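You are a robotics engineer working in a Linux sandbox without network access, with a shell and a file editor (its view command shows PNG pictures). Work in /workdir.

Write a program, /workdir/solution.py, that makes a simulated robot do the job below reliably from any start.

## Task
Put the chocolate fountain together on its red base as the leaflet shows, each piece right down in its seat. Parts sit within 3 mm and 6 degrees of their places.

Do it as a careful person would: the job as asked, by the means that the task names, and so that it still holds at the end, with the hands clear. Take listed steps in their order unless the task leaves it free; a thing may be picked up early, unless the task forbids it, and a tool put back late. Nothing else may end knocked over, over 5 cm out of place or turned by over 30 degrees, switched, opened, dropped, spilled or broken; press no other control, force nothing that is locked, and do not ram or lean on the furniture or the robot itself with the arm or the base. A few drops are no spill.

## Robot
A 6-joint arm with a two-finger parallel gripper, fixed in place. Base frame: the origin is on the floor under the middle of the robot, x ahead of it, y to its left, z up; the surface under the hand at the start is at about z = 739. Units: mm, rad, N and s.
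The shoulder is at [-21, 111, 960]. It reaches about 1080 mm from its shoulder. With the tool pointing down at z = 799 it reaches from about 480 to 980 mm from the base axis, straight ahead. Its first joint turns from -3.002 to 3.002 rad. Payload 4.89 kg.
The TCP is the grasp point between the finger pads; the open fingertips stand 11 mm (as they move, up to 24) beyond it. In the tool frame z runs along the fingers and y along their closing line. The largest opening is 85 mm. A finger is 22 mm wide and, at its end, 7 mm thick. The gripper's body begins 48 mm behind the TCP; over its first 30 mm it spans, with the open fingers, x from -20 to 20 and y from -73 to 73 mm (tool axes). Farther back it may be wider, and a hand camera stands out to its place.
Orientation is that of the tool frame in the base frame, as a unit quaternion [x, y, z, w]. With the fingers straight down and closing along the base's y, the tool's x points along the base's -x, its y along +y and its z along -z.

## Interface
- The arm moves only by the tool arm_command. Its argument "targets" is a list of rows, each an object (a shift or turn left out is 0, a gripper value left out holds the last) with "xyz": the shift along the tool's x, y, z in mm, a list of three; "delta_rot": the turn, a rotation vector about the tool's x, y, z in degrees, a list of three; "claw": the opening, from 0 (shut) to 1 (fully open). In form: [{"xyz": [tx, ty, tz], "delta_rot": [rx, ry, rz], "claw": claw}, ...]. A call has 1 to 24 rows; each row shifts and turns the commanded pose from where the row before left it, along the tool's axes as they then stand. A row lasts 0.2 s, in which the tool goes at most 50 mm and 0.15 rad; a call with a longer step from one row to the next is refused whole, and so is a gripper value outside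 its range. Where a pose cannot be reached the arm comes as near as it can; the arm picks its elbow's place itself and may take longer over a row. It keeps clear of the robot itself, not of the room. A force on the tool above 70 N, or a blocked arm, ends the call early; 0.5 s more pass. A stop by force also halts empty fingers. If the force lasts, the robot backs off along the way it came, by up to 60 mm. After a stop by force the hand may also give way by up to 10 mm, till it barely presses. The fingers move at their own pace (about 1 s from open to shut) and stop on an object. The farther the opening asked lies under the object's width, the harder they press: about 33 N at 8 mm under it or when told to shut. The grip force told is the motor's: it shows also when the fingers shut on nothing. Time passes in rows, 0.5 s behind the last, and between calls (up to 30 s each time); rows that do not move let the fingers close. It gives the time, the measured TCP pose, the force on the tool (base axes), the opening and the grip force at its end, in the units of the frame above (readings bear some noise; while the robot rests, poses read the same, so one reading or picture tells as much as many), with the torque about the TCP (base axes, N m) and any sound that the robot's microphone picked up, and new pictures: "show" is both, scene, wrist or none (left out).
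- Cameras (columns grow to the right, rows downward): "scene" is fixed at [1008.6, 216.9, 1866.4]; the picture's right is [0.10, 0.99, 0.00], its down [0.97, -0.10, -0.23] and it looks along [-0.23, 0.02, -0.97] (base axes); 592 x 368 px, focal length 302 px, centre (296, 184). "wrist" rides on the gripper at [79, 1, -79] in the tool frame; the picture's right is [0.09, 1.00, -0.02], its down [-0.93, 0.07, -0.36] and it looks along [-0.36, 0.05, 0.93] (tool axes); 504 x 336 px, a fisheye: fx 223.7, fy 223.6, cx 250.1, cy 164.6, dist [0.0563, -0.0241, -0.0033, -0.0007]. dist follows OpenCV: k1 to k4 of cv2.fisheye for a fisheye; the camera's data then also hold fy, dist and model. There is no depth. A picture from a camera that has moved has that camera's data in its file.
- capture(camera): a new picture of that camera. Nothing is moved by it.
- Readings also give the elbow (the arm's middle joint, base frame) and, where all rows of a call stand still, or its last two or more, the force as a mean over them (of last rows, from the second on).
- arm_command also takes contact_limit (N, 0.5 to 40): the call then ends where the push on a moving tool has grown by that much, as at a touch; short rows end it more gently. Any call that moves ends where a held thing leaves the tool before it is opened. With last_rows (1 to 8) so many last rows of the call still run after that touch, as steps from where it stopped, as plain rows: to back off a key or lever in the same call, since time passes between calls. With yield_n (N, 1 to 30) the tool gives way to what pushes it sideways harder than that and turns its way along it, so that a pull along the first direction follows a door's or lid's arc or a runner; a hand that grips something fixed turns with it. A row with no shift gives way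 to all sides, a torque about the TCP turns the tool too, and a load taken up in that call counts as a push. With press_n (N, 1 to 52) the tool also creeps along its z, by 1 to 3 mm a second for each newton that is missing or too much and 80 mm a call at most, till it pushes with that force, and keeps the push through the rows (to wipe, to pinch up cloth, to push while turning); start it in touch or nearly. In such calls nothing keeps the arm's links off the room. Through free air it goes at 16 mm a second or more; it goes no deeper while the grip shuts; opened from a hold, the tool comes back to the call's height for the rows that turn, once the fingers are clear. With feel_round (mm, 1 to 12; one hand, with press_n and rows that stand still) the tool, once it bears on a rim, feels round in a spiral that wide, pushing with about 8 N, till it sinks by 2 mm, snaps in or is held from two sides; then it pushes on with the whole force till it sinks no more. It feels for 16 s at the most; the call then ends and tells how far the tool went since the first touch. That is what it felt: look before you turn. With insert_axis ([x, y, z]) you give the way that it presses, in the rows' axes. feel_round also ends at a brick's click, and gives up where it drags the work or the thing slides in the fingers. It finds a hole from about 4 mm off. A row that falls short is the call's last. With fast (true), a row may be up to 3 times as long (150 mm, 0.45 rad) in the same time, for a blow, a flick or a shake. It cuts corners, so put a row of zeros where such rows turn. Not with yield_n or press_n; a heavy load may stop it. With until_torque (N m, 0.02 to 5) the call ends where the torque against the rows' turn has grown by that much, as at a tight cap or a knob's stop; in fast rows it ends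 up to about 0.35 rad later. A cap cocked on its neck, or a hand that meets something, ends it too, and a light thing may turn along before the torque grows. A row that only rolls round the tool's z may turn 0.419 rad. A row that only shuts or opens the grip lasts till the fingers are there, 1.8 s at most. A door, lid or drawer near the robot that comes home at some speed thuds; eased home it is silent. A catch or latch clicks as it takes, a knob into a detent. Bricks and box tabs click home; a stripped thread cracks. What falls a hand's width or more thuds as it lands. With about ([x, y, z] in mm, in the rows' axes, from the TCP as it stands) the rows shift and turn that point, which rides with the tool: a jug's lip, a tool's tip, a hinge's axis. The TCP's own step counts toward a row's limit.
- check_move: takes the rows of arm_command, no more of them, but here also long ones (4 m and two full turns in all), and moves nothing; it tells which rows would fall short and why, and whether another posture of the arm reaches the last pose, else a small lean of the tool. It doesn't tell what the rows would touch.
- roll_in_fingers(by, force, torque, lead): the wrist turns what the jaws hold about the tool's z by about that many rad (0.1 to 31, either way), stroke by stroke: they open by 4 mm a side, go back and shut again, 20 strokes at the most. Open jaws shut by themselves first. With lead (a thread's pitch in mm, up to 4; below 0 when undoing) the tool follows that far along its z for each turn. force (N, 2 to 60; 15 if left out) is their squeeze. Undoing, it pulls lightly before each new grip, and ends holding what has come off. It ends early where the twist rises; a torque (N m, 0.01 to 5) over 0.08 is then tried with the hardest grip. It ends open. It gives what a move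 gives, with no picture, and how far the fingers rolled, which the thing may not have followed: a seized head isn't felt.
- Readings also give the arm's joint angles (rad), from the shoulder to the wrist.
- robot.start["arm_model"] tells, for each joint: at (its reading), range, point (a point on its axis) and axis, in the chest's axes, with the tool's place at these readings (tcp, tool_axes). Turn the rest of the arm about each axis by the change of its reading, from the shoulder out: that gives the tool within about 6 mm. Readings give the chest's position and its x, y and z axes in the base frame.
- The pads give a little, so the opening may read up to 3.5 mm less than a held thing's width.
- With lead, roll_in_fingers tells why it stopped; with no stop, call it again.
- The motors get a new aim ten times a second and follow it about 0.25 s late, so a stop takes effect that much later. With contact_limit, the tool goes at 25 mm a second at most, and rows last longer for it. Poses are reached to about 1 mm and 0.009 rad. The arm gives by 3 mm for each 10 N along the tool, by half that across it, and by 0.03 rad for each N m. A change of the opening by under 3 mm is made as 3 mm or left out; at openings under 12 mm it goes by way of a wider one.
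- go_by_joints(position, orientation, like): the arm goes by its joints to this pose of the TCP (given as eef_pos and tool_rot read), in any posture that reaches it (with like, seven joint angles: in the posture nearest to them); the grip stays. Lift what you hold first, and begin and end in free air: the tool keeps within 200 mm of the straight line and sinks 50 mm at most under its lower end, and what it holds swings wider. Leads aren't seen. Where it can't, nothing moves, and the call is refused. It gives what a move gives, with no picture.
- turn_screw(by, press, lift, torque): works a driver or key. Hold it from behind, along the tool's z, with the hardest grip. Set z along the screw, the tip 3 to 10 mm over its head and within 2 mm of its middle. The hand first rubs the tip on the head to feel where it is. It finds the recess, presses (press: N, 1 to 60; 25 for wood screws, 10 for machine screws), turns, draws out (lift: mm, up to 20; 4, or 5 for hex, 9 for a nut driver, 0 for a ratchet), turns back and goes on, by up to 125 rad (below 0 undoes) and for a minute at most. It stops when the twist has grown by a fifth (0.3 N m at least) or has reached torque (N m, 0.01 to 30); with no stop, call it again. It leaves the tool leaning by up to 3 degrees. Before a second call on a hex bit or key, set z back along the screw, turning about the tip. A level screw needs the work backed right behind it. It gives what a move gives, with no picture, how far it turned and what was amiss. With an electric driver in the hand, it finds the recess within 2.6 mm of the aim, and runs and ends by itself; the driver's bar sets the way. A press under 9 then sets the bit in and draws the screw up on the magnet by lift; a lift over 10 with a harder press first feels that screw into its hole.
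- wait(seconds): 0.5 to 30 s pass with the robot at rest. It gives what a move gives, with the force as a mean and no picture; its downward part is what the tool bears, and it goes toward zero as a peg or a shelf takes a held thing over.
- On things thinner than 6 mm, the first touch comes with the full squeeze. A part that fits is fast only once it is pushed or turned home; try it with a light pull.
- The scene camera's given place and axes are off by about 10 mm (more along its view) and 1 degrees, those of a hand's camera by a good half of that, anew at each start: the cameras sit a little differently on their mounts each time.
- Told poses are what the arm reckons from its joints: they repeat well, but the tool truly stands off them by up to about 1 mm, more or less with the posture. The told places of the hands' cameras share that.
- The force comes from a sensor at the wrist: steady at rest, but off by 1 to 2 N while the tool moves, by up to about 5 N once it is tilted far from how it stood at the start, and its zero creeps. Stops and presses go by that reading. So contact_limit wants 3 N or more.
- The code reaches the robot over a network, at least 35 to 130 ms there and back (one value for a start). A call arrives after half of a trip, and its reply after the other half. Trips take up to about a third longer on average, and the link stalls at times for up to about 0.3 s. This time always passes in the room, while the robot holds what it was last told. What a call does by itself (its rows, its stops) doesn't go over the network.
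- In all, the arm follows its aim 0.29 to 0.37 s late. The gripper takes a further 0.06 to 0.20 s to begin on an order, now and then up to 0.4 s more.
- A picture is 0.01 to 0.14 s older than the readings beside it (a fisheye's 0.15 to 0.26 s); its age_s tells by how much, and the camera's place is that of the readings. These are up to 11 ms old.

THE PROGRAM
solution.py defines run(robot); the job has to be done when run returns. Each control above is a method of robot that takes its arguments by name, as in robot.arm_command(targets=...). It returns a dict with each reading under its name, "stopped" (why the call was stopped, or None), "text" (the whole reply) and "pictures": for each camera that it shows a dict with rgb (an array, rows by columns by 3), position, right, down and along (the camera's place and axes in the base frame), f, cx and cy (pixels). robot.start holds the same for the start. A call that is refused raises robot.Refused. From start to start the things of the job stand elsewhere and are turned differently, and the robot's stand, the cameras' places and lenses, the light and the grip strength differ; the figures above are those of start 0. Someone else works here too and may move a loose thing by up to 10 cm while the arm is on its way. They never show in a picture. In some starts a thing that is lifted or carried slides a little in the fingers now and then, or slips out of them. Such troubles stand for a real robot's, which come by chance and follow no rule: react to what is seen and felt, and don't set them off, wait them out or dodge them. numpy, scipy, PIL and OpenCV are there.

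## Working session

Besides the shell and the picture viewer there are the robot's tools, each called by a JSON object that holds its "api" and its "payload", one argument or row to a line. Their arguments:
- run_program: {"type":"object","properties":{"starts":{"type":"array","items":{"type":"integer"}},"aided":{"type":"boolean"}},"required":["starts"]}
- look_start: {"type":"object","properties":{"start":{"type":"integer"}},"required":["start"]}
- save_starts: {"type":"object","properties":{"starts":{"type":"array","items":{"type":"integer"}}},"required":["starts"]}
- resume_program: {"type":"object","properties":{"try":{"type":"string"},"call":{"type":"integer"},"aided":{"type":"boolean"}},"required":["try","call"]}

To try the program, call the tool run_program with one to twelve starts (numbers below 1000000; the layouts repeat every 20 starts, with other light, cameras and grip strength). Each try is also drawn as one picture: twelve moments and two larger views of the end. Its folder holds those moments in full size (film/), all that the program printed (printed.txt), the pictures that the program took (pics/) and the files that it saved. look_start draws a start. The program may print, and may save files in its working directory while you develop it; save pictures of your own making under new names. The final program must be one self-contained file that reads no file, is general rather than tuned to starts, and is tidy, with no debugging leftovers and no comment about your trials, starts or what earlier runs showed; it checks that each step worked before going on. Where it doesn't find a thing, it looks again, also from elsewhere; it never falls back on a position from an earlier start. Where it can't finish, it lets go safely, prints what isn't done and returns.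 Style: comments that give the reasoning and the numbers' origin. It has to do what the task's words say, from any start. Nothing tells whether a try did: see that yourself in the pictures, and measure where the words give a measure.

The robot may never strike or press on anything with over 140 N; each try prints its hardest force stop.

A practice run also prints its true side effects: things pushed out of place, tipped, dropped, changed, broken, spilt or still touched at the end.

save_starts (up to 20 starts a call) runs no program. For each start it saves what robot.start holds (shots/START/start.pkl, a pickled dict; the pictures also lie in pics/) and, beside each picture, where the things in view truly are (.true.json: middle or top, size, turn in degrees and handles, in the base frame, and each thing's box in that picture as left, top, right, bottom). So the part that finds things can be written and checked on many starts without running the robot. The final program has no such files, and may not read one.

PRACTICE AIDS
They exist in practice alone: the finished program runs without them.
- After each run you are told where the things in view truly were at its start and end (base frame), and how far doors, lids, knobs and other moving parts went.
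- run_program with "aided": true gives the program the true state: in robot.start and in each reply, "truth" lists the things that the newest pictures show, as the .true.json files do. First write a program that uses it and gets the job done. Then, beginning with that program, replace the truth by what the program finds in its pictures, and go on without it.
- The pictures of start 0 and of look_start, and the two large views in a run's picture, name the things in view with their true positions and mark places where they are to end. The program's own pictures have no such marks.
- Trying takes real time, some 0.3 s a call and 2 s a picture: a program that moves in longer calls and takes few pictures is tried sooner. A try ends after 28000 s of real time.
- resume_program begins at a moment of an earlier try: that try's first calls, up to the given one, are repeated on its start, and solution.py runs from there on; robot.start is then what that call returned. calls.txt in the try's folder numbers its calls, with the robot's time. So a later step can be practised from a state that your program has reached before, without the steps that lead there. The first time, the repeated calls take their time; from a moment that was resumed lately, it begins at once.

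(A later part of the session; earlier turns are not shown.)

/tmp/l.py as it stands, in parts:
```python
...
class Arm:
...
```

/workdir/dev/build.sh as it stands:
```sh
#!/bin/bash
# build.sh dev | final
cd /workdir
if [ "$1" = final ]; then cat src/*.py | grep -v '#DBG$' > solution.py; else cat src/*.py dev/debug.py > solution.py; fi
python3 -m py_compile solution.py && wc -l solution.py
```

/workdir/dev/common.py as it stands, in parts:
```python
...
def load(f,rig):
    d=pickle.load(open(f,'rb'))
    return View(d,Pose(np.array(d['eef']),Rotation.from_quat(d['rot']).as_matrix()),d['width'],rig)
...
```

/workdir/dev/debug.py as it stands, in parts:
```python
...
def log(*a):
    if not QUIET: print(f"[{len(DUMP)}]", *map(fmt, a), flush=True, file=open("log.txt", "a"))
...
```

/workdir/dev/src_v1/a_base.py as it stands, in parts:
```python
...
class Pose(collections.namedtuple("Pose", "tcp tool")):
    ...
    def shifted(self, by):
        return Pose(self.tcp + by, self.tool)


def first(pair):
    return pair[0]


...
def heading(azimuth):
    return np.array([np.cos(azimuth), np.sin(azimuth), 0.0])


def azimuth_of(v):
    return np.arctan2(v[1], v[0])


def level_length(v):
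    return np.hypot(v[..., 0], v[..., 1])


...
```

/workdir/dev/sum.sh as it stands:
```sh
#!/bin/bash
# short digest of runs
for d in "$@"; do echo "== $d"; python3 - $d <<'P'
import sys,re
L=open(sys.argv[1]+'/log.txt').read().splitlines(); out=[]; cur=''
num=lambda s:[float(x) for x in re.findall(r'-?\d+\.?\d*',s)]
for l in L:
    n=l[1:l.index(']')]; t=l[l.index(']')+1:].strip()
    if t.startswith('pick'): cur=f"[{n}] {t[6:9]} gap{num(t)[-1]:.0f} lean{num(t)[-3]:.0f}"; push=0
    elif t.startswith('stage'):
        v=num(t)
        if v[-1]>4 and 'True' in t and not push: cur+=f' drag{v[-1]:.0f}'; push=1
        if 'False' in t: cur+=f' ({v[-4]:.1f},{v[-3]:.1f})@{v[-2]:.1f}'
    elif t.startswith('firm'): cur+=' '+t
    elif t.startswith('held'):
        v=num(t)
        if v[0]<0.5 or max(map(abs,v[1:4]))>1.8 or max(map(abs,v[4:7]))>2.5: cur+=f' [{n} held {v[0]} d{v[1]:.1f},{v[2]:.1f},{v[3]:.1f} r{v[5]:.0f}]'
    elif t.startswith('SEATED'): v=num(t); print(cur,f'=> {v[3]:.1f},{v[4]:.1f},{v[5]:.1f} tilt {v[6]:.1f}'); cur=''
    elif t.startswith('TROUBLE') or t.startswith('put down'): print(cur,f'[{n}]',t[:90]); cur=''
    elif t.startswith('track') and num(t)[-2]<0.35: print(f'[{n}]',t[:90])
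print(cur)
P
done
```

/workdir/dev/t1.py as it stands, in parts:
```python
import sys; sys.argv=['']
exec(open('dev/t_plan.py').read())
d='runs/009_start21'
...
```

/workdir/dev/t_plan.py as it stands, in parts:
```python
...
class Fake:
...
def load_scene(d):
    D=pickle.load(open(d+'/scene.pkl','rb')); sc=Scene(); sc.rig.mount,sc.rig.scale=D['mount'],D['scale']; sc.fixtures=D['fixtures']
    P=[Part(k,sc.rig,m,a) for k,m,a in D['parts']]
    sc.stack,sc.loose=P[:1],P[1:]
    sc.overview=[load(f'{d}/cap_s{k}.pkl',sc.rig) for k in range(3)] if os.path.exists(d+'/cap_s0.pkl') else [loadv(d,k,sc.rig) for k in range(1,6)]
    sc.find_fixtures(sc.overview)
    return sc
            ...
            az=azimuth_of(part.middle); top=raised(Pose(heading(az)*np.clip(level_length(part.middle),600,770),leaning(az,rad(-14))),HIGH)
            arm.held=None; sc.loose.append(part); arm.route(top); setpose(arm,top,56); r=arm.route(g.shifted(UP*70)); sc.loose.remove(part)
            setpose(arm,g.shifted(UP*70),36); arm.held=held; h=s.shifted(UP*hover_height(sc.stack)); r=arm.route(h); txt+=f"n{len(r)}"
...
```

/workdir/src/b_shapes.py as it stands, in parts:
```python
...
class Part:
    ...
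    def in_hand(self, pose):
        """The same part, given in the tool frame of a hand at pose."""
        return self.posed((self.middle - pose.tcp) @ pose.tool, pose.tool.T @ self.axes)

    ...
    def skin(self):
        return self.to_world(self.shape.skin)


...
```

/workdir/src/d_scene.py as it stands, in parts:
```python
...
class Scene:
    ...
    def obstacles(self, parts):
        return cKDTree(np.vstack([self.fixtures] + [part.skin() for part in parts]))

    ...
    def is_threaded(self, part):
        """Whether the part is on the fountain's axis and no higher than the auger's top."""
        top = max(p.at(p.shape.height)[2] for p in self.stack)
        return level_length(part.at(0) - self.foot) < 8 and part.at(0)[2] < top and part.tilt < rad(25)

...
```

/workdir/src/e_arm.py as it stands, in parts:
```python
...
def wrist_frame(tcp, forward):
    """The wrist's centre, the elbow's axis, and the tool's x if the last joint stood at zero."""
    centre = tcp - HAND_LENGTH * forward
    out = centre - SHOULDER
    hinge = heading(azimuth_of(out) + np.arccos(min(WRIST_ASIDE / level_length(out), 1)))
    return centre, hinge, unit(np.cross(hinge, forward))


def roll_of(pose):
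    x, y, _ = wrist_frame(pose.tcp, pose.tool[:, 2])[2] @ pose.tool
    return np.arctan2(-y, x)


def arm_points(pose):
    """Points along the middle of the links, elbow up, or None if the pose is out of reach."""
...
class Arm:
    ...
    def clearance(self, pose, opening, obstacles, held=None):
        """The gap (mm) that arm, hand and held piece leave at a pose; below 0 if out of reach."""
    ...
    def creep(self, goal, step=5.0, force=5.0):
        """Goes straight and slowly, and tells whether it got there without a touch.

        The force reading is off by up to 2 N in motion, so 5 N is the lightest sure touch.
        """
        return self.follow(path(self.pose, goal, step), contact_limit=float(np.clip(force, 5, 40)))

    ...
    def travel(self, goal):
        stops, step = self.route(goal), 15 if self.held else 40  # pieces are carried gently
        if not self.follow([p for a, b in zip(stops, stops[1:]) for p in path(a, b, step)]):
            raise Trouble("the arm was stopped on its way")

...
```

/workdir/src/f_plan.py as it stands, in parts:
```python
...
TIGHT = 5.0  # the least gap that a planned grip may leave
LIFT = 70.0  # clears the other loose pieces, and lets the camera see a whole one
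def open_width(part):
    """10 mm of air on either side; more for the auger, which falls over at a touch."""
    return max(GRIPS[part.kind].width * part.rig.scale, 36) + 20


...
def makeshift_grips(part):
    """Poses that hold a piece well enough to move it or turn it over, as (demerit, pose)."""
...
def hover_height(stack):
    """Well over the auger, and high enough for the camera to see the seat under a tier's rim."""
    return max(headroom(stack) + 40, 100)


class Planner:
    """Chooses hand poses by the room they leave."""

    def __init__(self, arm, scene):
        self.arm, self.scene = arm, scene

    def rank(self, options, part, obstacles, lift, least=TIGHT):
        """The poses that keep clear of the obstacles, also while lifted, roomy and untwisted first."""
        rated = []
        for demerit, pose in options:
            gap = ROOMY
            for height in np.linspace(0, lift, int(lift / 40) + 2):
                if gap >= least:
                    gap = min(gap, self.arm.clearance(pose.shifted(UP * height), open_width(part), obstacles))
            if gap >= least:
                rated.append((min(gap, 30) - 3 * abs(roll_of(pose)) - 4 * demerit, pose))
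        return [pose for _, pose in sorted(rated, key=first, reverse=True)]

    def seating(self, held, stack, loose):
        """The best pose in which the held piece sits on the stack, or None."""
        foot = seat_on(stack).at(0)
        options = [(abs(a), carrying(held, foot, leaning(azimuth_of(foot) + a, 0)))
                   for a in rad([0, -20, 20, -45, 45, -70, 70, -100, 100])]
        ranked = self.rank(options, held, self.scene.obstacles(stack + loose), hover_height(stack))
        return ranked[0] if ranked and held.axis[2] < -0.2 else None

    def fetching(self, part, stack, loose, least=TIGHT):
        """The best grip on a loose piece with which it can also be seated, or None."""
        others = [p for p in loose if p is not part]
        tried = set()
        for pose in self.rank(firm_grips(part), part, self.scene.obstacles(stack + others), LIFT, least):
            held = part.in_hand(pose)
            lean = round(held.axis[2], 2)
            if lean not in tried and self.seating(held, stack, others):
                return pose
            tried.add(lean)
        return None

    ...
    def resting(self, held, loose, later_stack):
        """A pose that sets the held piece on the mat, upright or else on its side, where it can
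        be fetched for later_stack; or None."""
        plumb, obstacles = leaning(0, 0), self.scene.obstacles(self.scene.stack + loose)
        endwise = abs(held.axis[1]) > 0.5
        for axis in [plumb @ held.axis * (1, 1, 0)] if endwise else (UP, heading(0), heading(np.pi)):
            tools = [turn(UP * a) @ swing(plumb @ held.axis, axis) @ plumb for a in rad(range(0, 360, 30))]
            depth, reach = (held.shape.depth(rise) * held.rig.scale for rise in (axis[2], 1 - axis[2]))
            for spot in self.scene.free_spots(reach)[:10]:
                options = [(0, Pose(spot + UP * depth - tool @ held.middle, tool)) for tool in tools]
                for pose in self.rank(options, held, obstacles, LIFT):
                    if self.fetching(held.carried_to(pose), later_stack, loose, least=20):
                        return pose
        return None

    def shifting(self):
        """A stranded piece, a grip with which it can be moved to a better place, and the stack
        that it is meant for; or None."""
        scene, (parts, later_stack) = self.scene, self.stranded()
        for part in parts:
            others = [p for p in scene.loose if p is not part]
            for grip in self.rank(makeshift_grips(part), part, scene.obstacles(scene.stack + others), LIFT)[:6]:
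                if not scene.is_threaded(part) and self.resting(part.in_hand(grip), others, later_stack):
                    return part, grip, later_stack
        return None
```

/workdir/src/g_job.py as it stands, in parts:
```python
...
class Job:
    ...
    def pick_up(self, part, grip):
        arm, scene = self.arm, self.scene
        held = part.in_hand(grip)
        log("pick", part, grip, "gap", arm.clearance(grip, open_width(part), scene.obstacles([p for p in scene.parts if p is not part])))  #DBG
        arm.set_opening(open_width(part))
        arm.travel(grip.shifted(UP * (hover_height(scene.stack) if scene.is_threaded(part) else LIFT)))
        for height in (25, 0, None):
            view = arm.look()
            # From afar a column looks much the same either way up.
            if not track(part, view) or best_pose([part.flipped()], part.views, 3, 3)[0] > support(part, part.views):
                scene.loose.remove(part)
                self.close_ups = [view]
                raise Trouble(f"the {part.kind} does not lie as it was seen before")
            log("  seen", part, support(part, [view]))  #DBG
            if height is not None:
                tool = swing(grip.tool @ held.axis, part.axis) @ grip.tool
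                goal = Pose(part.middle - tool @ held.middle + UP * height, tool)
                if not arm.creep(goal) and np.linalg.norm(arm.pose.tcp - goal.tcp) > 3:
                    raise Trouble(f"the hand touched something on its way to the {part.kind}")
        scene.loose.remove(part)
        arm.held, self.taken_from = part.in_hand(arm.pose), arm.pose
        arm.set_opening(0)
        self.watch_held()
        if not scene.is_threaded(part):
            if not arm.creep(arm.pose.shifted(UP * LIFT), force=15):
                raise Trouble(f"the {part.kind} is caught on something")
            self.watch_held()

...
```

```bash
cd /workdir && python3 - <<'E'
p='src/f_plan.py'; s=open(p).read()
a=s.index("    def __init__(self, arm, scene):"); b=s.index("    def seating(")
s=s[:a]+'''    def __init__(self, arm, scene):
        self.arm, self.scene = arm, scene
        self.used = []  # earlier grips; one that comes up again has not worked

    def way_up(self, part):
        """The corners of the way on which a piece is lifted: it has to clear the basin's overhang."""
        near = level_length(part.skin() - self.scene.foot).min() < SHAPES["basin"].radius + 30
        aside = near and len(self.scene.stack) > 1 and level_length(part.middle - self.scene.foot) > 80
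        return [0 * UP, 25 * UP, LIFT * UP + aside * 35 * heading(azimuth_of(part.middle - self.scene.foot))]

    def rank(self, options, part, obstacles, way, least=TIGHT):
        """The poses that keep clear of the obstacles all along a way, roomy and untwisted first."""
        rated = []
        for demerit, pose in options:
            gap = ROOMY
            for shift in way:
                if gap >= least:
                    gap = min(gap, self.arm.clearance(pose.shifted(shift), open_width(part), obstacles))
            if gap >= least:
                demerit += 3 * sum(np.linalg.norm(pose.tcp - used.tcp) < 20 and np.trace(pose.tool.T @ used.tool) > 2.8
                                   for used in self.used)
                rated.append((min(gap, 30) - 3 * abs(roll_of(pose)) - 4 * demerit, pose))
        return [pose for _, pose in sorted(rated, key=first, reverse=True)]

'''+s[b:]
s=s.replace("self.scene.obstacles(stack + loose), hover_height(stack))","self.scene.obstacles(stack + loose), np.linspace(0, UP * hover_height(stack), 6))")
s=s.replace("self.scene.obstacles(stack + others), LIFT, least)","self.scene.obstacles(stack + others), self.way_up(part), least)")
s=s.replace("self.rank(options, held, obstacles, LIFT)","self.rank(options, held, obstacles, np.linspace(0, UP * LIFT, 3))")
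s=s.replace('''            for grip in self.rank(makeshift_grips(part), part, scene.obstacles(scene.stack + others), LIFT)[:6]:''','''            obstacles = scene.obstacles(scene.stack + others)
            for grip in self.rank(makeshift_grips(part), part, obstacles, self.way_up(part))[:6]:''')
open(p,'w').write(s)
p='src/g_job.py'; s=open(p).read()
s=s.replace('''        held = part.in_hand(grip)
        log("pick"''','''        held, way = part.in_hand(grip), self.plan.way_up(part)
        self.plan.used.append(grip)
        log("pick"''')
s=s.replace("arm.travel(grip.shifted(UP * (hover_height(scene.stack) if scene.is_threaded(part) else LIFT)))","arm.travel(grip.shifted(UP * hover_height(scene.stack) if scene.is_threaded(part) else way[2]))")
s=s.replace("for height in (25, 0, None):","for shift in (way[1], way[0], None):").replace("            if height is not None:","            if shift is not None:").replace("held.middle + UP * height, tool)","held.middle + shift, tool)")
s=s.replace('''            if not arm.creep(arm.pose.shifted(UP * LIFT), force=15):''','''            if not all(arm.creep(self.taken_from.shifted(shift), force=15) for shift in way[1:]):''')
open(p,'w').write(s)
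p='dev/t_plan.py'; s=open(p).read(); s=s.replace("g.shifted(UP*70)","g.shifted(pl.way_up(part)[2])"); open(p,'w').write(s)
E
(python3 dev/t_plan.py runs/009_start2[0-6] > /tmp/o1 2>&1 & python3 dev/t_plan.py runs/009_start2[7-9] runs/014* > /tmp/o2 2>&1; wait); cat /tmp/o1 /tmp/o2 | grep "NO\|SHIFT\|Err\|^21"; dev/build.sh dev
```

```text
21 3 bas r696 25 c35>12n3 | aug r593 42 c60>60n3 | col r730 42 c32>12n4 | lar r732 42 c33>13n4 | col r800 42 c33>12n3 | med r894 42 c14>13n3 | col r995 34 c33>13n3 | sma r589 42 c31>13n3 | cro r846 42 c36>20n2
24 5 bas r684 25 c28>11n3 | SHIFT <column piece foot [862.4 263.3 759.7] tilt 91.7@71> <tcp [869.1 282.5 771.1] lean 0 az -19> c59 <column piece foot [770.2 153.2 770.4] tilt 90.0@90> | aug r541 42 c30>60n4 | col r723 42 c43>12n4 | lar r638 42 c59>13n4 | col r829 42 c60>12n4 | med r844 42 c35>13n3 | col r790 42 c60>12n3 | sma r581 0 c30>13n3 | cro r907 42 c60>20n2
28 5 bas r655 25 c60>12n4 | SHIFT <column piece foot [878.4 478.9 748.9] tilt 90.6@3> <tcp [893.  479.8 758.5] lean 35 az 3> c23 <column piece foot [575.4 251.3 763.4] tilt 90.0@90> | aug r577 42 c32>60n4 | col r693 42 c20>12n4 | lar r753 42 c38>13n3 | col r860 42 c42>13n4 | med r838 42 c30>13n4 | col r637 42 c31>13n4 | sma r591 42 c60>13n3 | cro r779 42 c39>21n3
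11 5 bas r788 25 c43>12n2 | SHIFT <column piece foot [1019.4  310.8  738.2] tilt 3.4@50> <tcp [1005.2  301.9  783.8] lean 39 az 35> c15 <column piece foot [888.6 277.  749.7] tilt 0.0@90> | aug r682 42 c39>60n3 | col r927 42 c12>12n3 | lar r795 42 c47>13n3 | col r880 42 c34>12n3 | med r979 42 c35>13n4 | col r931 42 c34>12n3 | sma r714 42 c33>13n3 | cro r1005 42 c45>20n2
13 3 bas r690 25 c38>11n2 | aug r579 42 c35>60n3 | col r723 42 c53>11n4 | lar r781 42 c40>13n4 | col r835 34 c28>9n4 | med r793 42 c38>13n4 | col r902 42 c50>12n3 | small tier NONE
1382 solution.py
```

{"api": "run_program", "payload": {
  "starts": [11,12,24,28,14,17]
}}

```text
start 11: the program ran to its end; ended at 760 s after 499 calls; force stops 0; side effects: none; picture: runs/016_start11/film.png
truly, at the start (base frame, mm): fountain motor base middle [869.0, -63.0, 792.0], turned 86.0 degrees; fountain basin middle [700.0, -365.0, 770.0], turned -163.0 degrees; fountain auger middle [679.0, -65.0, 835.0], turned -19.0 degrees; column piece middle [848.0, -235.0, 772.0], turned -114.0 degrees; large fountain tier middle [776.0, 176.0, 769.0], turned 116.0 degrees; column piece middle [1020.0, 311.0, 760.0], turned -11.0 degrees; medium fountain tier middle [971.0, 129.0, 769.0], turned -102.0 degrees; column piece middle [882.0, -287.0, 772.0], turned -146.0 degrees; small fountain tier middle [691.0, -183.0, 769.0], turned -159.0 degrees; fountain crown middle [922.0, -402.0, 754.0], turned 132.0 degrees; teal t-shirt middle [484.0, -258.0, 772.0], its own corners (two of the hem, then the upper outer ends) [[460.0, -243.0, 773.0], [474.0, -291.0, 740.0], [520.0, -203.0, 740.0], [513.0, -377.0, 740.0]], the middle of its top edge [528.0, -289.0, 741.0], 18% lying open
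truly, at the end (base frame, mm): fountain motor base middle [869.0, -63.0, 792.0], turned 86.0 degrees; fountain basin middle [870.0, -63.0, 827.0], turned -98.0 degrees; large fountain tier middle [869.0, -63.0, 869.0], turned 33.0 degrees; column piece middle [869.0, -64.0, 951.0], turned 0.0 degrees; medium fountain tier middle [869.0, -64.0, 921.0], turned -93.0 degrees; small fountain tier middle [869.0, -64.0, 973.0], turned 100.0 degrees; fountain crown middle [869.0, -64.0, 997.0], turned 158.0 degrees; chocolate fountain leaflet middle [579.0, 232.0, 872.0], turned 77.0 degrees
Trouble: the column piece does not lie as it was seen before.
The fountain is put together; each piece was felt and seen to sit in its seat.

start 12: the program ran to its end; ended at 674 s after 447 calls; force stops 0; side effects: none; picture: runs/016_start12/film.png
truly, at the start (base frame, mm): fountain motor base middle [636.0, 428.0, 803.0], turned 56.0 degrees; fountain basin middle [631.0, 37.0, 780.0], turned -142.0 degrees; fountain auger middle [509.0, 334.0, 847.0], turned -86.0 degrees; column piece middle [688.0, 258.0, 782.0], turned -73.0 degrees; large fountain tier middle [502.0, 575.0, 779.0], turned -163.0 degrees; column piece middle [633.0, 819.0, 782.0], turned 132.0 degrees; medium fountain tier middle [655.0, 655.0, 779.0], turned -11.0 degrees; column piece middle [749.0, 127.0, 782.0], turned 31.0 degrees; small fountain tier middle [616.0, 210.0, 779.0], turned -151.0 degrees; fountain crown middle [853.0, 49.0, 764.0], turned 21.0 degrees; chocolate fountain leaflet middle [252.0, 635.0, 881.0], turned 102.0 degrees; teal t-shirt middle [394.0, 72.0, 781.0], its own corners (two of the hem, then the upper outer ends) [[366.0, 75.0, 781.0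], [398.0, 37.0, 749.0], [402.0, 137.0, 749.0], [470.0, -24.0, 749.0]], the middle of its top edge [447.0, 63.0, 749.0], 18% lying open
truly, at the end (base frame, mm): fountain motor base middle [636.0, 428.0, 803.0], turned 56.0 degrees; fountain basin middle [636.0, 427.0, 839.0], turned -154.0 degrees; large fountain tier middle [636.0, 427.0, 882.0], turned -72.0 degrees; column piece middle [636.0, 427.0, 968.0], turned 114.0 degrees; medium fountain tier middle [636.0, 427.0, 937.0], turned 30.0 degrees; small fountain tier middle [637.0, 428.0, 991.0], turned 174.0 degrees; fountain crown middle [636.0, 428.0, 1016.0], turned 59.0 degrees; chocolate fountain leaflet middle [252.0, 635.0, 881.0], turned 102.0 degrees
The fountain is put together; each piece was felt and seen to sit in its seat.

start 24: the program ran to its end; ended at 890 s after 582 calls; force stops 0; side effects: none; picture: runs/016_start24/film.png
truly, at the start (base frame, mm): fountain motor base middle [670.0, -126.0, 792.0], turned 148.0 degrees; fountain basin middle [541.0, -418.0, 771.0], turned 125.0 degrees; fountain auger middle [531.0, -103.0, 834.0], turned 135.0 degrees; column piece middle [667.0, -279.0, 772.0], turned -99.0 degrees; large fountain tier middle [629.0, 105.0, 770.0], turned -19.0 degrees; column piece middle [869.0, 282.0, 759.0], turned 162.0 degrees; medium fountain tier middle [843.0, 48.0, 766.0], turned 153.0 degrees; column piece middle [746.0, -360.0, 761.0], turned 171.0 degrees; small fountain tier middle [522.0, -254.0, 770.0], turned 35.0 degrees; fountain crown middle [697.0, -579.0, 756.0], turned -61.0 degrees; teal parts board middle [635.0, -144.0, 753.0], turned 76.0 degrees; teal t-shirt middle [324.0, -285.0, 774.0], its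 own corners (two of the hem, then the upper outer ends) [[301.0, -269.0, 774.0], [312.0, -318.0, 742.0], [363.0, -232.0, 742.0], [347.0, -406.0, 742.0]], the middle of its top edge [367.0, -318.0, 742.0], 18% lying open
truly, at the end (base frame, mm): fountain motor base middle [670.0, -126.0, 792.0], turned 148.0 degrees; fountain basin middle [671.0, -126.0, 827.0], turned 157.0 degrees; large fountain tier middle [671.0, -126.0, 867.0], turned 59.0 degrees; medium fountain tier middle [671.0, -126.0, 918.0], turned 175.0 degrees; small fountain tier middle [670.0, -126.0, 969.0], turned -86.0 degrees; fountain crown middle [670.0, -126.0, 992.0], turned -27.0 degrees; chocolate fountain leaflet middle [453.0, 242.0, 873.0], turned 76.0 degrees
Trouble: the large tier slipped out of the fingers.
Trouble: the crown is caught on something.
Trouble: the crown slipped out of the fingers.
The fountain is put together; each piece was felt and seen to sit in its seat.

start 28: the program ran to its end; ended at 705 s after 481 calls; force stops 0; side effects: none; picture: runs/016_start28/film.png
truly, at the start (base frame, mm): fountain motor base middle [716.0, 134.0, 786.0], turned -150.0 degrees; fountain basin middle [616.0, -223.0, 764.0], turned 134.0 degrees; fountain auger middle [574.0, 61.0, 831.0], turned -154.0 degrees; column piece middle [691.0, -43.0, 766.0], turned -40.0 degrees; large fountain tier middle [612.0, 438.0, 763.0], turned -41.0 degrees; column piece middle [898.0, 480.0, 751.0], turned -91.0 degrees; medium fountain tier middle [758.0, 356.0, 763.0], turned -169.0 degrees; column piece middle [840.0, -174.0, 754.0], turned 81.0 degrees; small fountain tier middle [588.0, -59.0, 763.0], turned 3.0 degrees; fountain crown middle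 [775.0, -71.0, 760.0], turned 75.0 degrees; teal t-shirt middle [387.0, -129.0, 765.0], its own corners (two of the hem, then the upper outer ends) [[361.0, -118.0, 765.0], [381.0, -163.0, 733.0], [414.0, -68.0, 733.0], [433.0, -242.0, 733.0]], the middle of its top edge [435.0, -152.0, 733.0], 18% lying open; teal parts board middle [662.0, 73.0, 745.0], turned 88.0 degrees
truly, at the end (base frame, mm): fountain motor base middle [716.0, 133.0, 786.0], turned -150.0 degrees; fountain basin middle [716.0, 133.0, 823.0], turned 177.0 degrees; fountain auger middle [716.0, 134.0, 900.0], turned -144.0 degrees; large fountain tier middle [716.0, 133.0, 866.0], turned -134.0 degrees; medium fountain tier middle [716.0, 133.0, 920.0], turned -158.0 degrees; small fountain tier middle [716.0, 134.0, 974.0], turned 39.0 degrees; fountain crown middle [716.0, 134.0, 999.0], turned 84.0 degrees; teal parts board middle [662.0, 73.0, 745.0], turned 88.0 degrees
The fountain is put together; each piece was felt and seen to sit in its seat.

start 14: the program ran to its end; ended at 739 s after 485 calls; force stops 0; side effects: none; picture: runs/016_start14/film.png
truly, at the start (base frame, mm): fountain motor base middle [650.0, -34.0, 795.0], turned 79.0 degrees; fountain basin middle [551.0, -326.0, 773.0], turned -103.0 degrees; fountain auger middle [531.0, -6.0, 837.0], turned 120.0 degrees; column piece middle [676.0, -177.0, 775.0], turned -157.0 degrees; large fountain tier middle [613.0, 287.0, 772.0], turned -122.0 degrees; column piece middle [726.0, 348.0, 775.0], turned 148.0 degrees; medium fountain tier middle [847.0, 111.0, 761.0], turned -10.0 degrees; column piece middle [710.0, -337.0, 775.0], turned -108.0 degrees; small fountain tier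 middle [516.0, -173.0, 772.0], turned -73.0 degrees; fountain crown middle [737.0, -433.0, 758.0], turned -123.0 degrees; teal t-shirt middle [347.0, -221.0, 776.0], its own corners (two of the hem, then the upper outer ends) [[322.0, -207.0, 777.0], [338.0, -254.0, 744.0], [379.0, -163.0, 744.0], [382.0, -338.0, 744.0]], the middle of its top edge [393.0, -248.0, 745.0], 18% lying open; teal parts board middle [633.0, -32.0, 756.0], turned 82.0 degrees
truly, at the end (base frame, mm): fountain motor base middle [650.0, -34.0, 795.0], turned 79.0 degrees; fountain basin middle [650.0, -34.0, 830.0], turned 10.0 degrees; large fountain tier middle [650.0, -34.0, 871.0], turned 131.0 degrees; column piece middle [649.0, -34.0, 951.0], turned -166.0 degrees; medium fountain tier middle [650.0, -34.0, 922.0], turned 46.0 degrees; small fountain tier middle [650.0, -34.0, 973.0], turned 163.0 degrees; fountain crown middle [649.0, -34.0, 997.0], turned -90.0 degrees; teal t-shirt middle [347.0, -221.0, 776.0], its own corners (two of the hem, then the upper outer ends) [[322.0, -207.0, 777.0], [338.0, -254.0, 744.0], [379.0, -163.0, 744.0], [382.0, -338.0, 744.0]], the middle of its top edge [393.0, -248.0, 745.0], 18% lying open
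Trouble: the fountain is no longer where it was.
The fountain is put together; each piece was felt and seen to sit in its seat.

start 17: the program ran to its end; ended at 526 s after 353 calls; force stops 0; side effects: none; picture: runs/016_start17/film.png
truly, at the start (base frame, mm): fountain motor base middle [815.0, 235.0, 799.0], turned -49.0 degrees; fountain basin middle [744.0, -73.0, 776.0], turned -23.0 degrees; fountain auger middle [650.0, 218.0, 843.0], turned 132.0 degrees; column piece middle [812.0, 86.0, 778.0], turned 175.0 degrees; large fountain tier middle [629.0, 553.0, 775.0], turned 117.0 degrees; column piece middle [763.0, 570.0, 778.0], turned 77.0 degrees; medium fountain tier middle [866.0, 663.0, 770.0], turned 87.0 degrees; column piece middle [903.0, -49.0, 778.0], turned -146.0 degrees; small fountain tier middle [656.0, 74.0, 775.0], turned -145.0 degrees; fountain crown middle [962.0, -200.0, 761.0], turned 70.0 degrees; teal t-shirt middle [495.0, -4.0, 778.0], its own corners (two of the hem, then the upper outer ends) [[468.0, 4.0, 778.0], [494.0, -38.0, 746.0], [513.0, 60.0, 746.0], [556.0, -110.0, 746.0]], the middle of its top edge [546.0, -20.0, 746.0], 18% lying open
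truly, at the end (base frame, mm): fountain motor base middle [815.0, 235.0, 799.0], turned -49.0 degrees; fountain basin middle [815.0, 236.0, 835.0], turned 13.0 degrees; fountain auger middle [815.0, 236.0, 912.0], turned 138.0 degrees; large fountain tier middle [816.0, 236.0, 878.0], turned -113.0 degrees; column piece middle [763.0, 570.0, 778.0], turned 77.0 degrees; medium fountain tier middle [866.0, 663.0, 770.0], turned 87.0 degrees; column piece middle [815.0, 236.0, 908.0], turned -143.0 degrees; small fountain tier middle [656.0, 74.0, 775.0], turned -145.0 degrees; fountain crown middle [962.0, -200.0, 761.0], turned 70.0 degrees; chocolate fountain leaflet middle [435.0, 542.0, 878.0], turned 98.0 degrees
Trouble: the fountain is no longer where it was.
Trouble: the hand cannot get at the medium tier.
Trouble: the hand cannot get at the medium tier.
Trouble: the hand cannot get at the medium tier.
Not put on: medium tier, column piece, small tier, crown
```

```bash
cd /workdir; dev/sum.sh runs/016* | cut -c1-220; grep -h "SLIP\|sound\|fountain moved" runs/016*/log.txt | cut -c1-250
```

```text
== runs/016_start11
[12] bas gap42 lean26 (0.1,0.2)@0.6 => 0.2,0.5,0.6 tilt 0.3
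[24] col gap10 lean43 [29] put down <tcp [888.6 258.5 794.1] lean 42 az 90> <column piece foot [888.3 276.9 749.8] ti
[33] aug gap54 lean42 (-0.3,-0.4)@0.2 => -1.1,-0.1,0.2 tilt 0.6
[45] col gap9 lean42 [49 held 0.5 d-8.7,-8.2,2.0 r-2] [50 held 0.76 d8.8,8.7,-2.1 r1] drag12 (-0.1,-0.5)@-0.0 => -0.8,0.1,-0.4 tilt 1.5
[59] lar gap46 lean42 (-0.0,0.1)@0.5 => 0.1,-0.3,0.8 tilt 0.5
[73] col gap60 lean42 [75] TROUBLE the column piece does not lie as it was seen before
[81] col gap18 lean34 drag11 [91 held 0.48 d-0.0,0.0,-0.1 r0] (0.1,0.3)@-0.0 => -0.6,-0.2,0.1 tilt 0.4
[95] med gap35 lean42 (0.8,0.1)@0.7 => 0.6,0.0,0.2 tilt 0.6
[109] col gap34 lean42 drag14 (-0.1,0.2)@-0.1 => -0.2,-0.0,-0.2 tilt 1.0
[123] sma gap31 lean42 (-0.2,-0.3)@1.1 => -0.2,-0.1,0.9 tilt 0.2
[137] cro gap41 lean40 (-0.3,0.2)@-0.1 => -0.1,-0.4,-0.3 tilt 0.4

== runs/016_start12
[12] bas gap39 lean25 (0.1,0.2)@0.5 => -0.2,-0.2,0.2 tilt 0.1
[24] aug gap53 lean42 (-0.1,-0.2)@-0.9 => -0.6,-0.4,-1.0 tilt 1.0
[38] col gap23 lean41 drag18 (-0.0,-0.3)@-0.3 => 0.2,0.2,-0.6 tilt 0.6
[52] lar gap60 lean42 (-0.6,-0.2)@0.2 => -0.2,-0.2,0.3 tilt 0.0
[66] col gap51 lean42 drag13 (-0.5,-0.1)@-0.2 => 0.0,-0.4,0.2 tilt 1.2
[80] med gap35 lean42 (-0.2,-0.4)@0.2 => -0.0,-0.3,0.1 tilt 0.2
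[94] col gap23 lean35 drag12 (-0.3,-0.1)@0.3 => -0.8,0.1,-0.0 tilt 0.4
[108] sma gap43 lean42 (0.5,-0.1)@1.0 => 0.2,0.1,0.8 tilt 0.4
[122] cro gap60 lean40 (0.3,0.4)@-0.5 => -0.5,-0.1,-0.1 tilt 0.8

== runs/016_start14
[12] bas gap32 lean26 (-0.3,0.2)@0.8 => -0.0,0.2,0.8 tilt 0.2
[24] aug gap26 lean13 [30] TROUBLE the fountain is no longer where it was
 [30] put down <tcp [707.4 145.5 880.1] lean 13 az 0> <auger foot [709.9 146.  755.1] tilt 0.0@1
[39] aug gap36 lean42 (0.2,0.2)@0.2 => -1.9,0.6,-0.2 tilt 1.0
[51] col gap44 lean41 drag16 (0.2,0.1)@-0.8 => 0.2,0.5,-0.9 tilt 0.9
[65] lar gap55 lean42 (0.2,-0.4)@0.6 => 0.3,-0.3,0.8 tilt 0.2
[79] col gap32 lean43 drag19 (0.6,-0.1)@-0.1 => 0.1,-0.1,-0.7 tilt 1.7
[93] med gap49 lean42 (0.0,0.0)@0.5 => -0.4,-0.1,0.7 tilt 0.5
[107] col gap35 lean44 drag21 (-0.5,-0.5)@0.1 => -0.1,0.0,0.1 tilt 0.7
[121] sma gap22 lean34 (-0.3,-0.2)@0.7 => -0.4,0.1,0.9 tilt 0.1
[133] cro gap39 lean38 [137 held 0.48 d0.1,0.8,0.2 r-0] (0.1,0.7)@-0.6 => -0.1,0.3,-0.4 tilt 1.0

== runs/016_start17
[12] bas gap36 lean26 (-0.2,0.5)@0.8 => -0.2,0.3,0.6 tilt 0.0
[24] aug gap60 lean42 (-0.6,-0.9)@0.6 => -0.8,-0.8,0.9 tilt 0.1
[38] col gap49 lean42 drag16 (0.3,0.5)@-0.3 => -0.2,0.8,-0.5 tilt 0.7
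[52] lar gap49 lean42 [58] TROUBLE the fountain is no longer where it was
 [58] put down <tcp [670.8 422.6 804.4] lean 42 az -60> <large tier foot [675.1 416.  757. ] til
[67] lar gap28 lean42 (-0.4,-0.3)@0.4 => 0.2,-0.4,0.6 tilt 0.2
[81] col gap33 lean43 drag17 (0.2,-0.3)@-0.0 => -0.2,-0.0,-0.4 tilt 1.8
 [95] TROUBLE the hand cannot get at the medium tier
 [101] TROUBLE the hand cannot get at the medium tier
 [107] TROUBLE the hand cannot get at the medium tier

== runs/016_start24
[12] bas gap29 lean26 (0.3,0.2)@0.1 => 0.2,0.2,0.4 tilt 0.1
[24] col gap59 lean0 [29] put down <tcp [770.2 172.5 781.6] lean 1 az 0> <column piece foot [770.  153.2 770.1] tilt
[33] aug gap30 lean42 (-0.7,0.5)@-0.0 => -1.4,0.4,0.9 tilt 0.4
[45] col gap44 lean41 drag11 (0.3,-0.2)@-0.3 => -0.2,0.1,-0.7 tilt 0.5
[59] lar gap60 lean42 [64] TROUBLE the large tier slipped out of the fingers
[70] lar gap32 lean43 (-0.6,-0.1)@0.8 => -0.1,-0.1,0.6 tilt 0.2
[84] col gap60 lean43 drag12 (0.1,-0.3)@0.1 => -0.6,0.1,-0.2 tilt 1.6
[98] med gap38 lean32 (0.3,0.1)@0.4 => 0.2,0.5,0.4 tilt 0.4
[112] col gap60 lean48 drag14 (-0.1,-0.8)@-0.6 => -0.8,0.1,-0.2 tilt 0.9
[126] sma gap27 lean42 [132 held 0.74 d2.6,-0.3,2.9 r-3] (0.3,0.1)@0.7 => 0.1,-0.2,0.7 tilt 0.5
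[140] cro gap60 lean39 [144] TROUBLE the crown is caught on something
 [144] TROUBLE the crown slipped out of the fingers
[150] cro gap53 lean42 [155] put down <tcp [ 587.6 -396.6  785.8] lean 47 az -30> <crown foot [ 582.8 -393.8  777.2] ti
[159] cro gap33 lean28 [163 held 0.49 d-10.1,0.9,13.0 r-20] [164 held 0.75 d4.0,-0.9,-9.4 r-11] (0.1,0.1)@0.1 => -1.0,0.2,-0.0 tilt 0.9

== runs/016_start28
[12] bas gap60 lean25 (0.4,0.3)@0.3 => 0.2,0.1,0.3 tilt 0.2
[24] col gap21 lean35 [29] put down <tcp [578.8 279.  773.8] lean 37 az -120> <column piece foot [586.1 291.6 764. ] 
[33] aug gap44 lean42 (-1.0,0.3)@-0.4 => -0.5,0.6,-1.0 tilt 0.4
[47] col gap19 lean41 drag8 (0.6,-0.1)@-0.2 => -0.7,-0.0,-0.7 tilt 2.2
[61] lar gap42 lean42 (-0.8,-0.6)@0.7 => -0.7,-0.4,0.6 tilt 0.4
[75] col gap44 lean42 drag16 (-0.2,-0.5)@0.2 => 1.9,0.8,-0.1 tilt 1.8
[89] med gap30 lean43 (-0.1,0.0)@0.9 => -0.1,-0.1,0.9 tilt 0.7
[103] col gap22 lean49 drag11 (0.1,0.4)@0.1 => 0.2,0.6,-0.3 tilt 2.0
[117] sma gap60 lean42 (0.3,-0.8)@1.0 => -0.1,-0.2,1.0 tilt 0.8
[131] cro gap38 lean39 (-0.5,0.5)@-0.4 => -0.8,-0.1,-0.1 tilt 1.4

[64]   SLIP at <tcp [ 633.5   73.  1117.3] lean 38 az -83> 0.00 stopped in row 24: the held thing left the tool; the commanded pose is now the measured one
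[144]   SLIP at <tcp [ 691.4 -573.5  874.4] lean 42 az -49> 0.00 None
```

View /workdir/runs/016_start17/film.png

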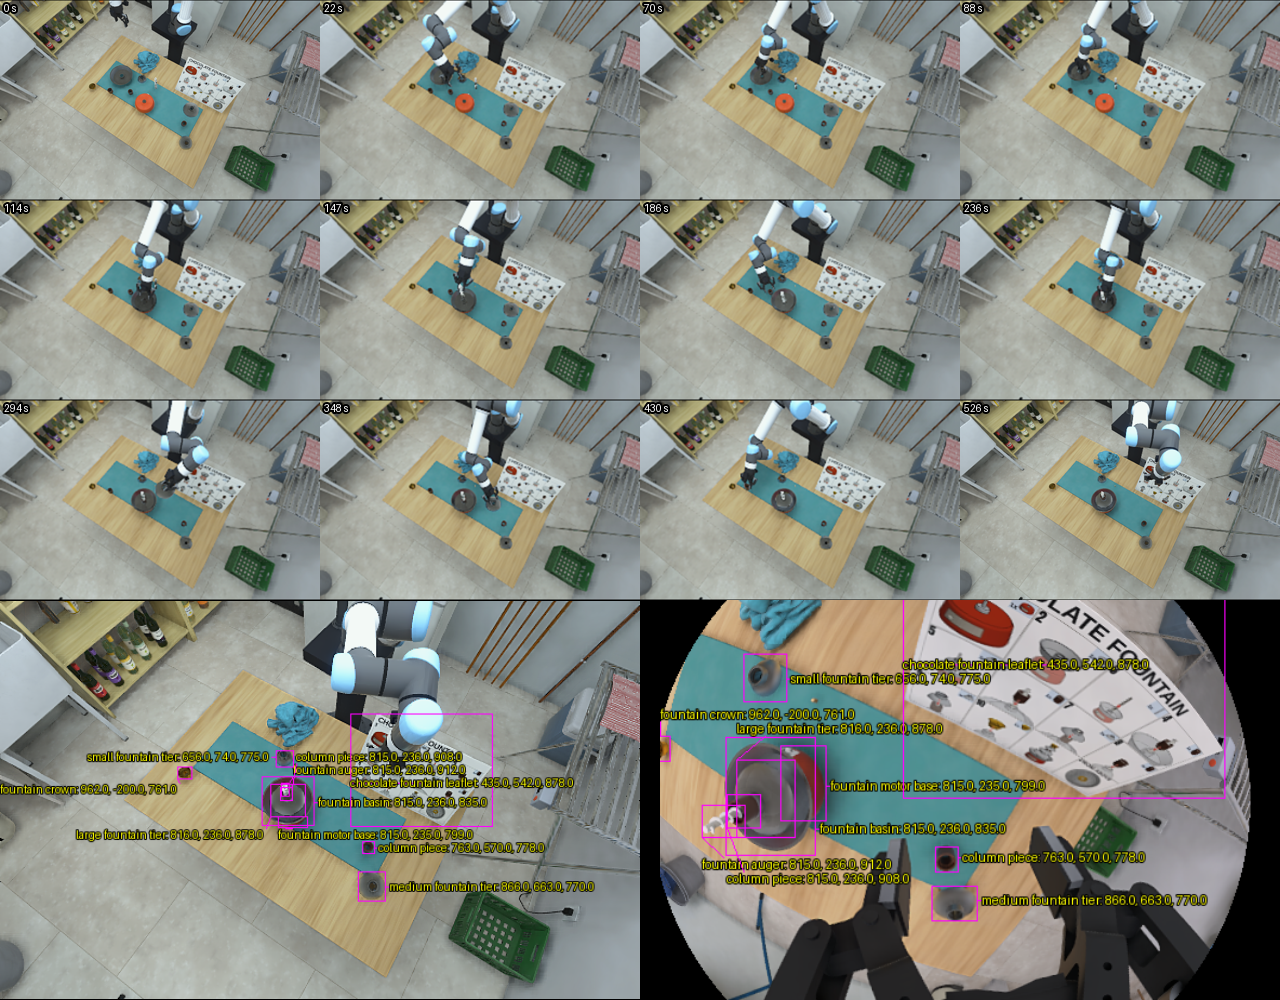

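```bash
cd /workdir && cat > dev/t1.py <<'E'
import sys; sys.argv=['']
exec(open('dev/t_plan.py').read())
d='runs/016_start17'
sc=load_scene(d); arm=Arm(Fake(pickle.load(open(d+'/start.pkl','rb'))),sc); pl=Planner(arm,sc)
p=[p for p in sc.loose if level_length(p.middle)>1050][0]
print(fmt(p),sc.rig.scale)
ob=sc.obstacles([q for q in sc.parts if q is not p])
R=[]
for dm,g in makeshift_grips(p):
    L=arm_points(g)
    if L is None: continue
    c,h,b=wrist_frame(g.tcp,g.tool[:,2]); sp=np.linalg.norm(c+100*b-134*h-SHOULDER)
    dd,ii=ob.query(L); j=np.argmin(dd-LINK_RADII)
    R.append((arm.clearance(g,56,ob),dm,fmt(g),round(sp),j,L[j],ob.data[ii[j]]))
for r in sorted(R,key=first)[-5:]: print(r)
E
python3 dev/t1.py
```

```text
<medium tier foot [863.9 662.  750.8] tilt 7.8@41> 1.0438963269269819
(np.float64(-4.708060356761408), 8, '<tcp [854.5 653.8 805.9] lean 34 az 41>', 800, np.int64(28), array([ 370.17,  296.14, 1038.61]), array([ 412.72,  321.14, 1005.73]))
```

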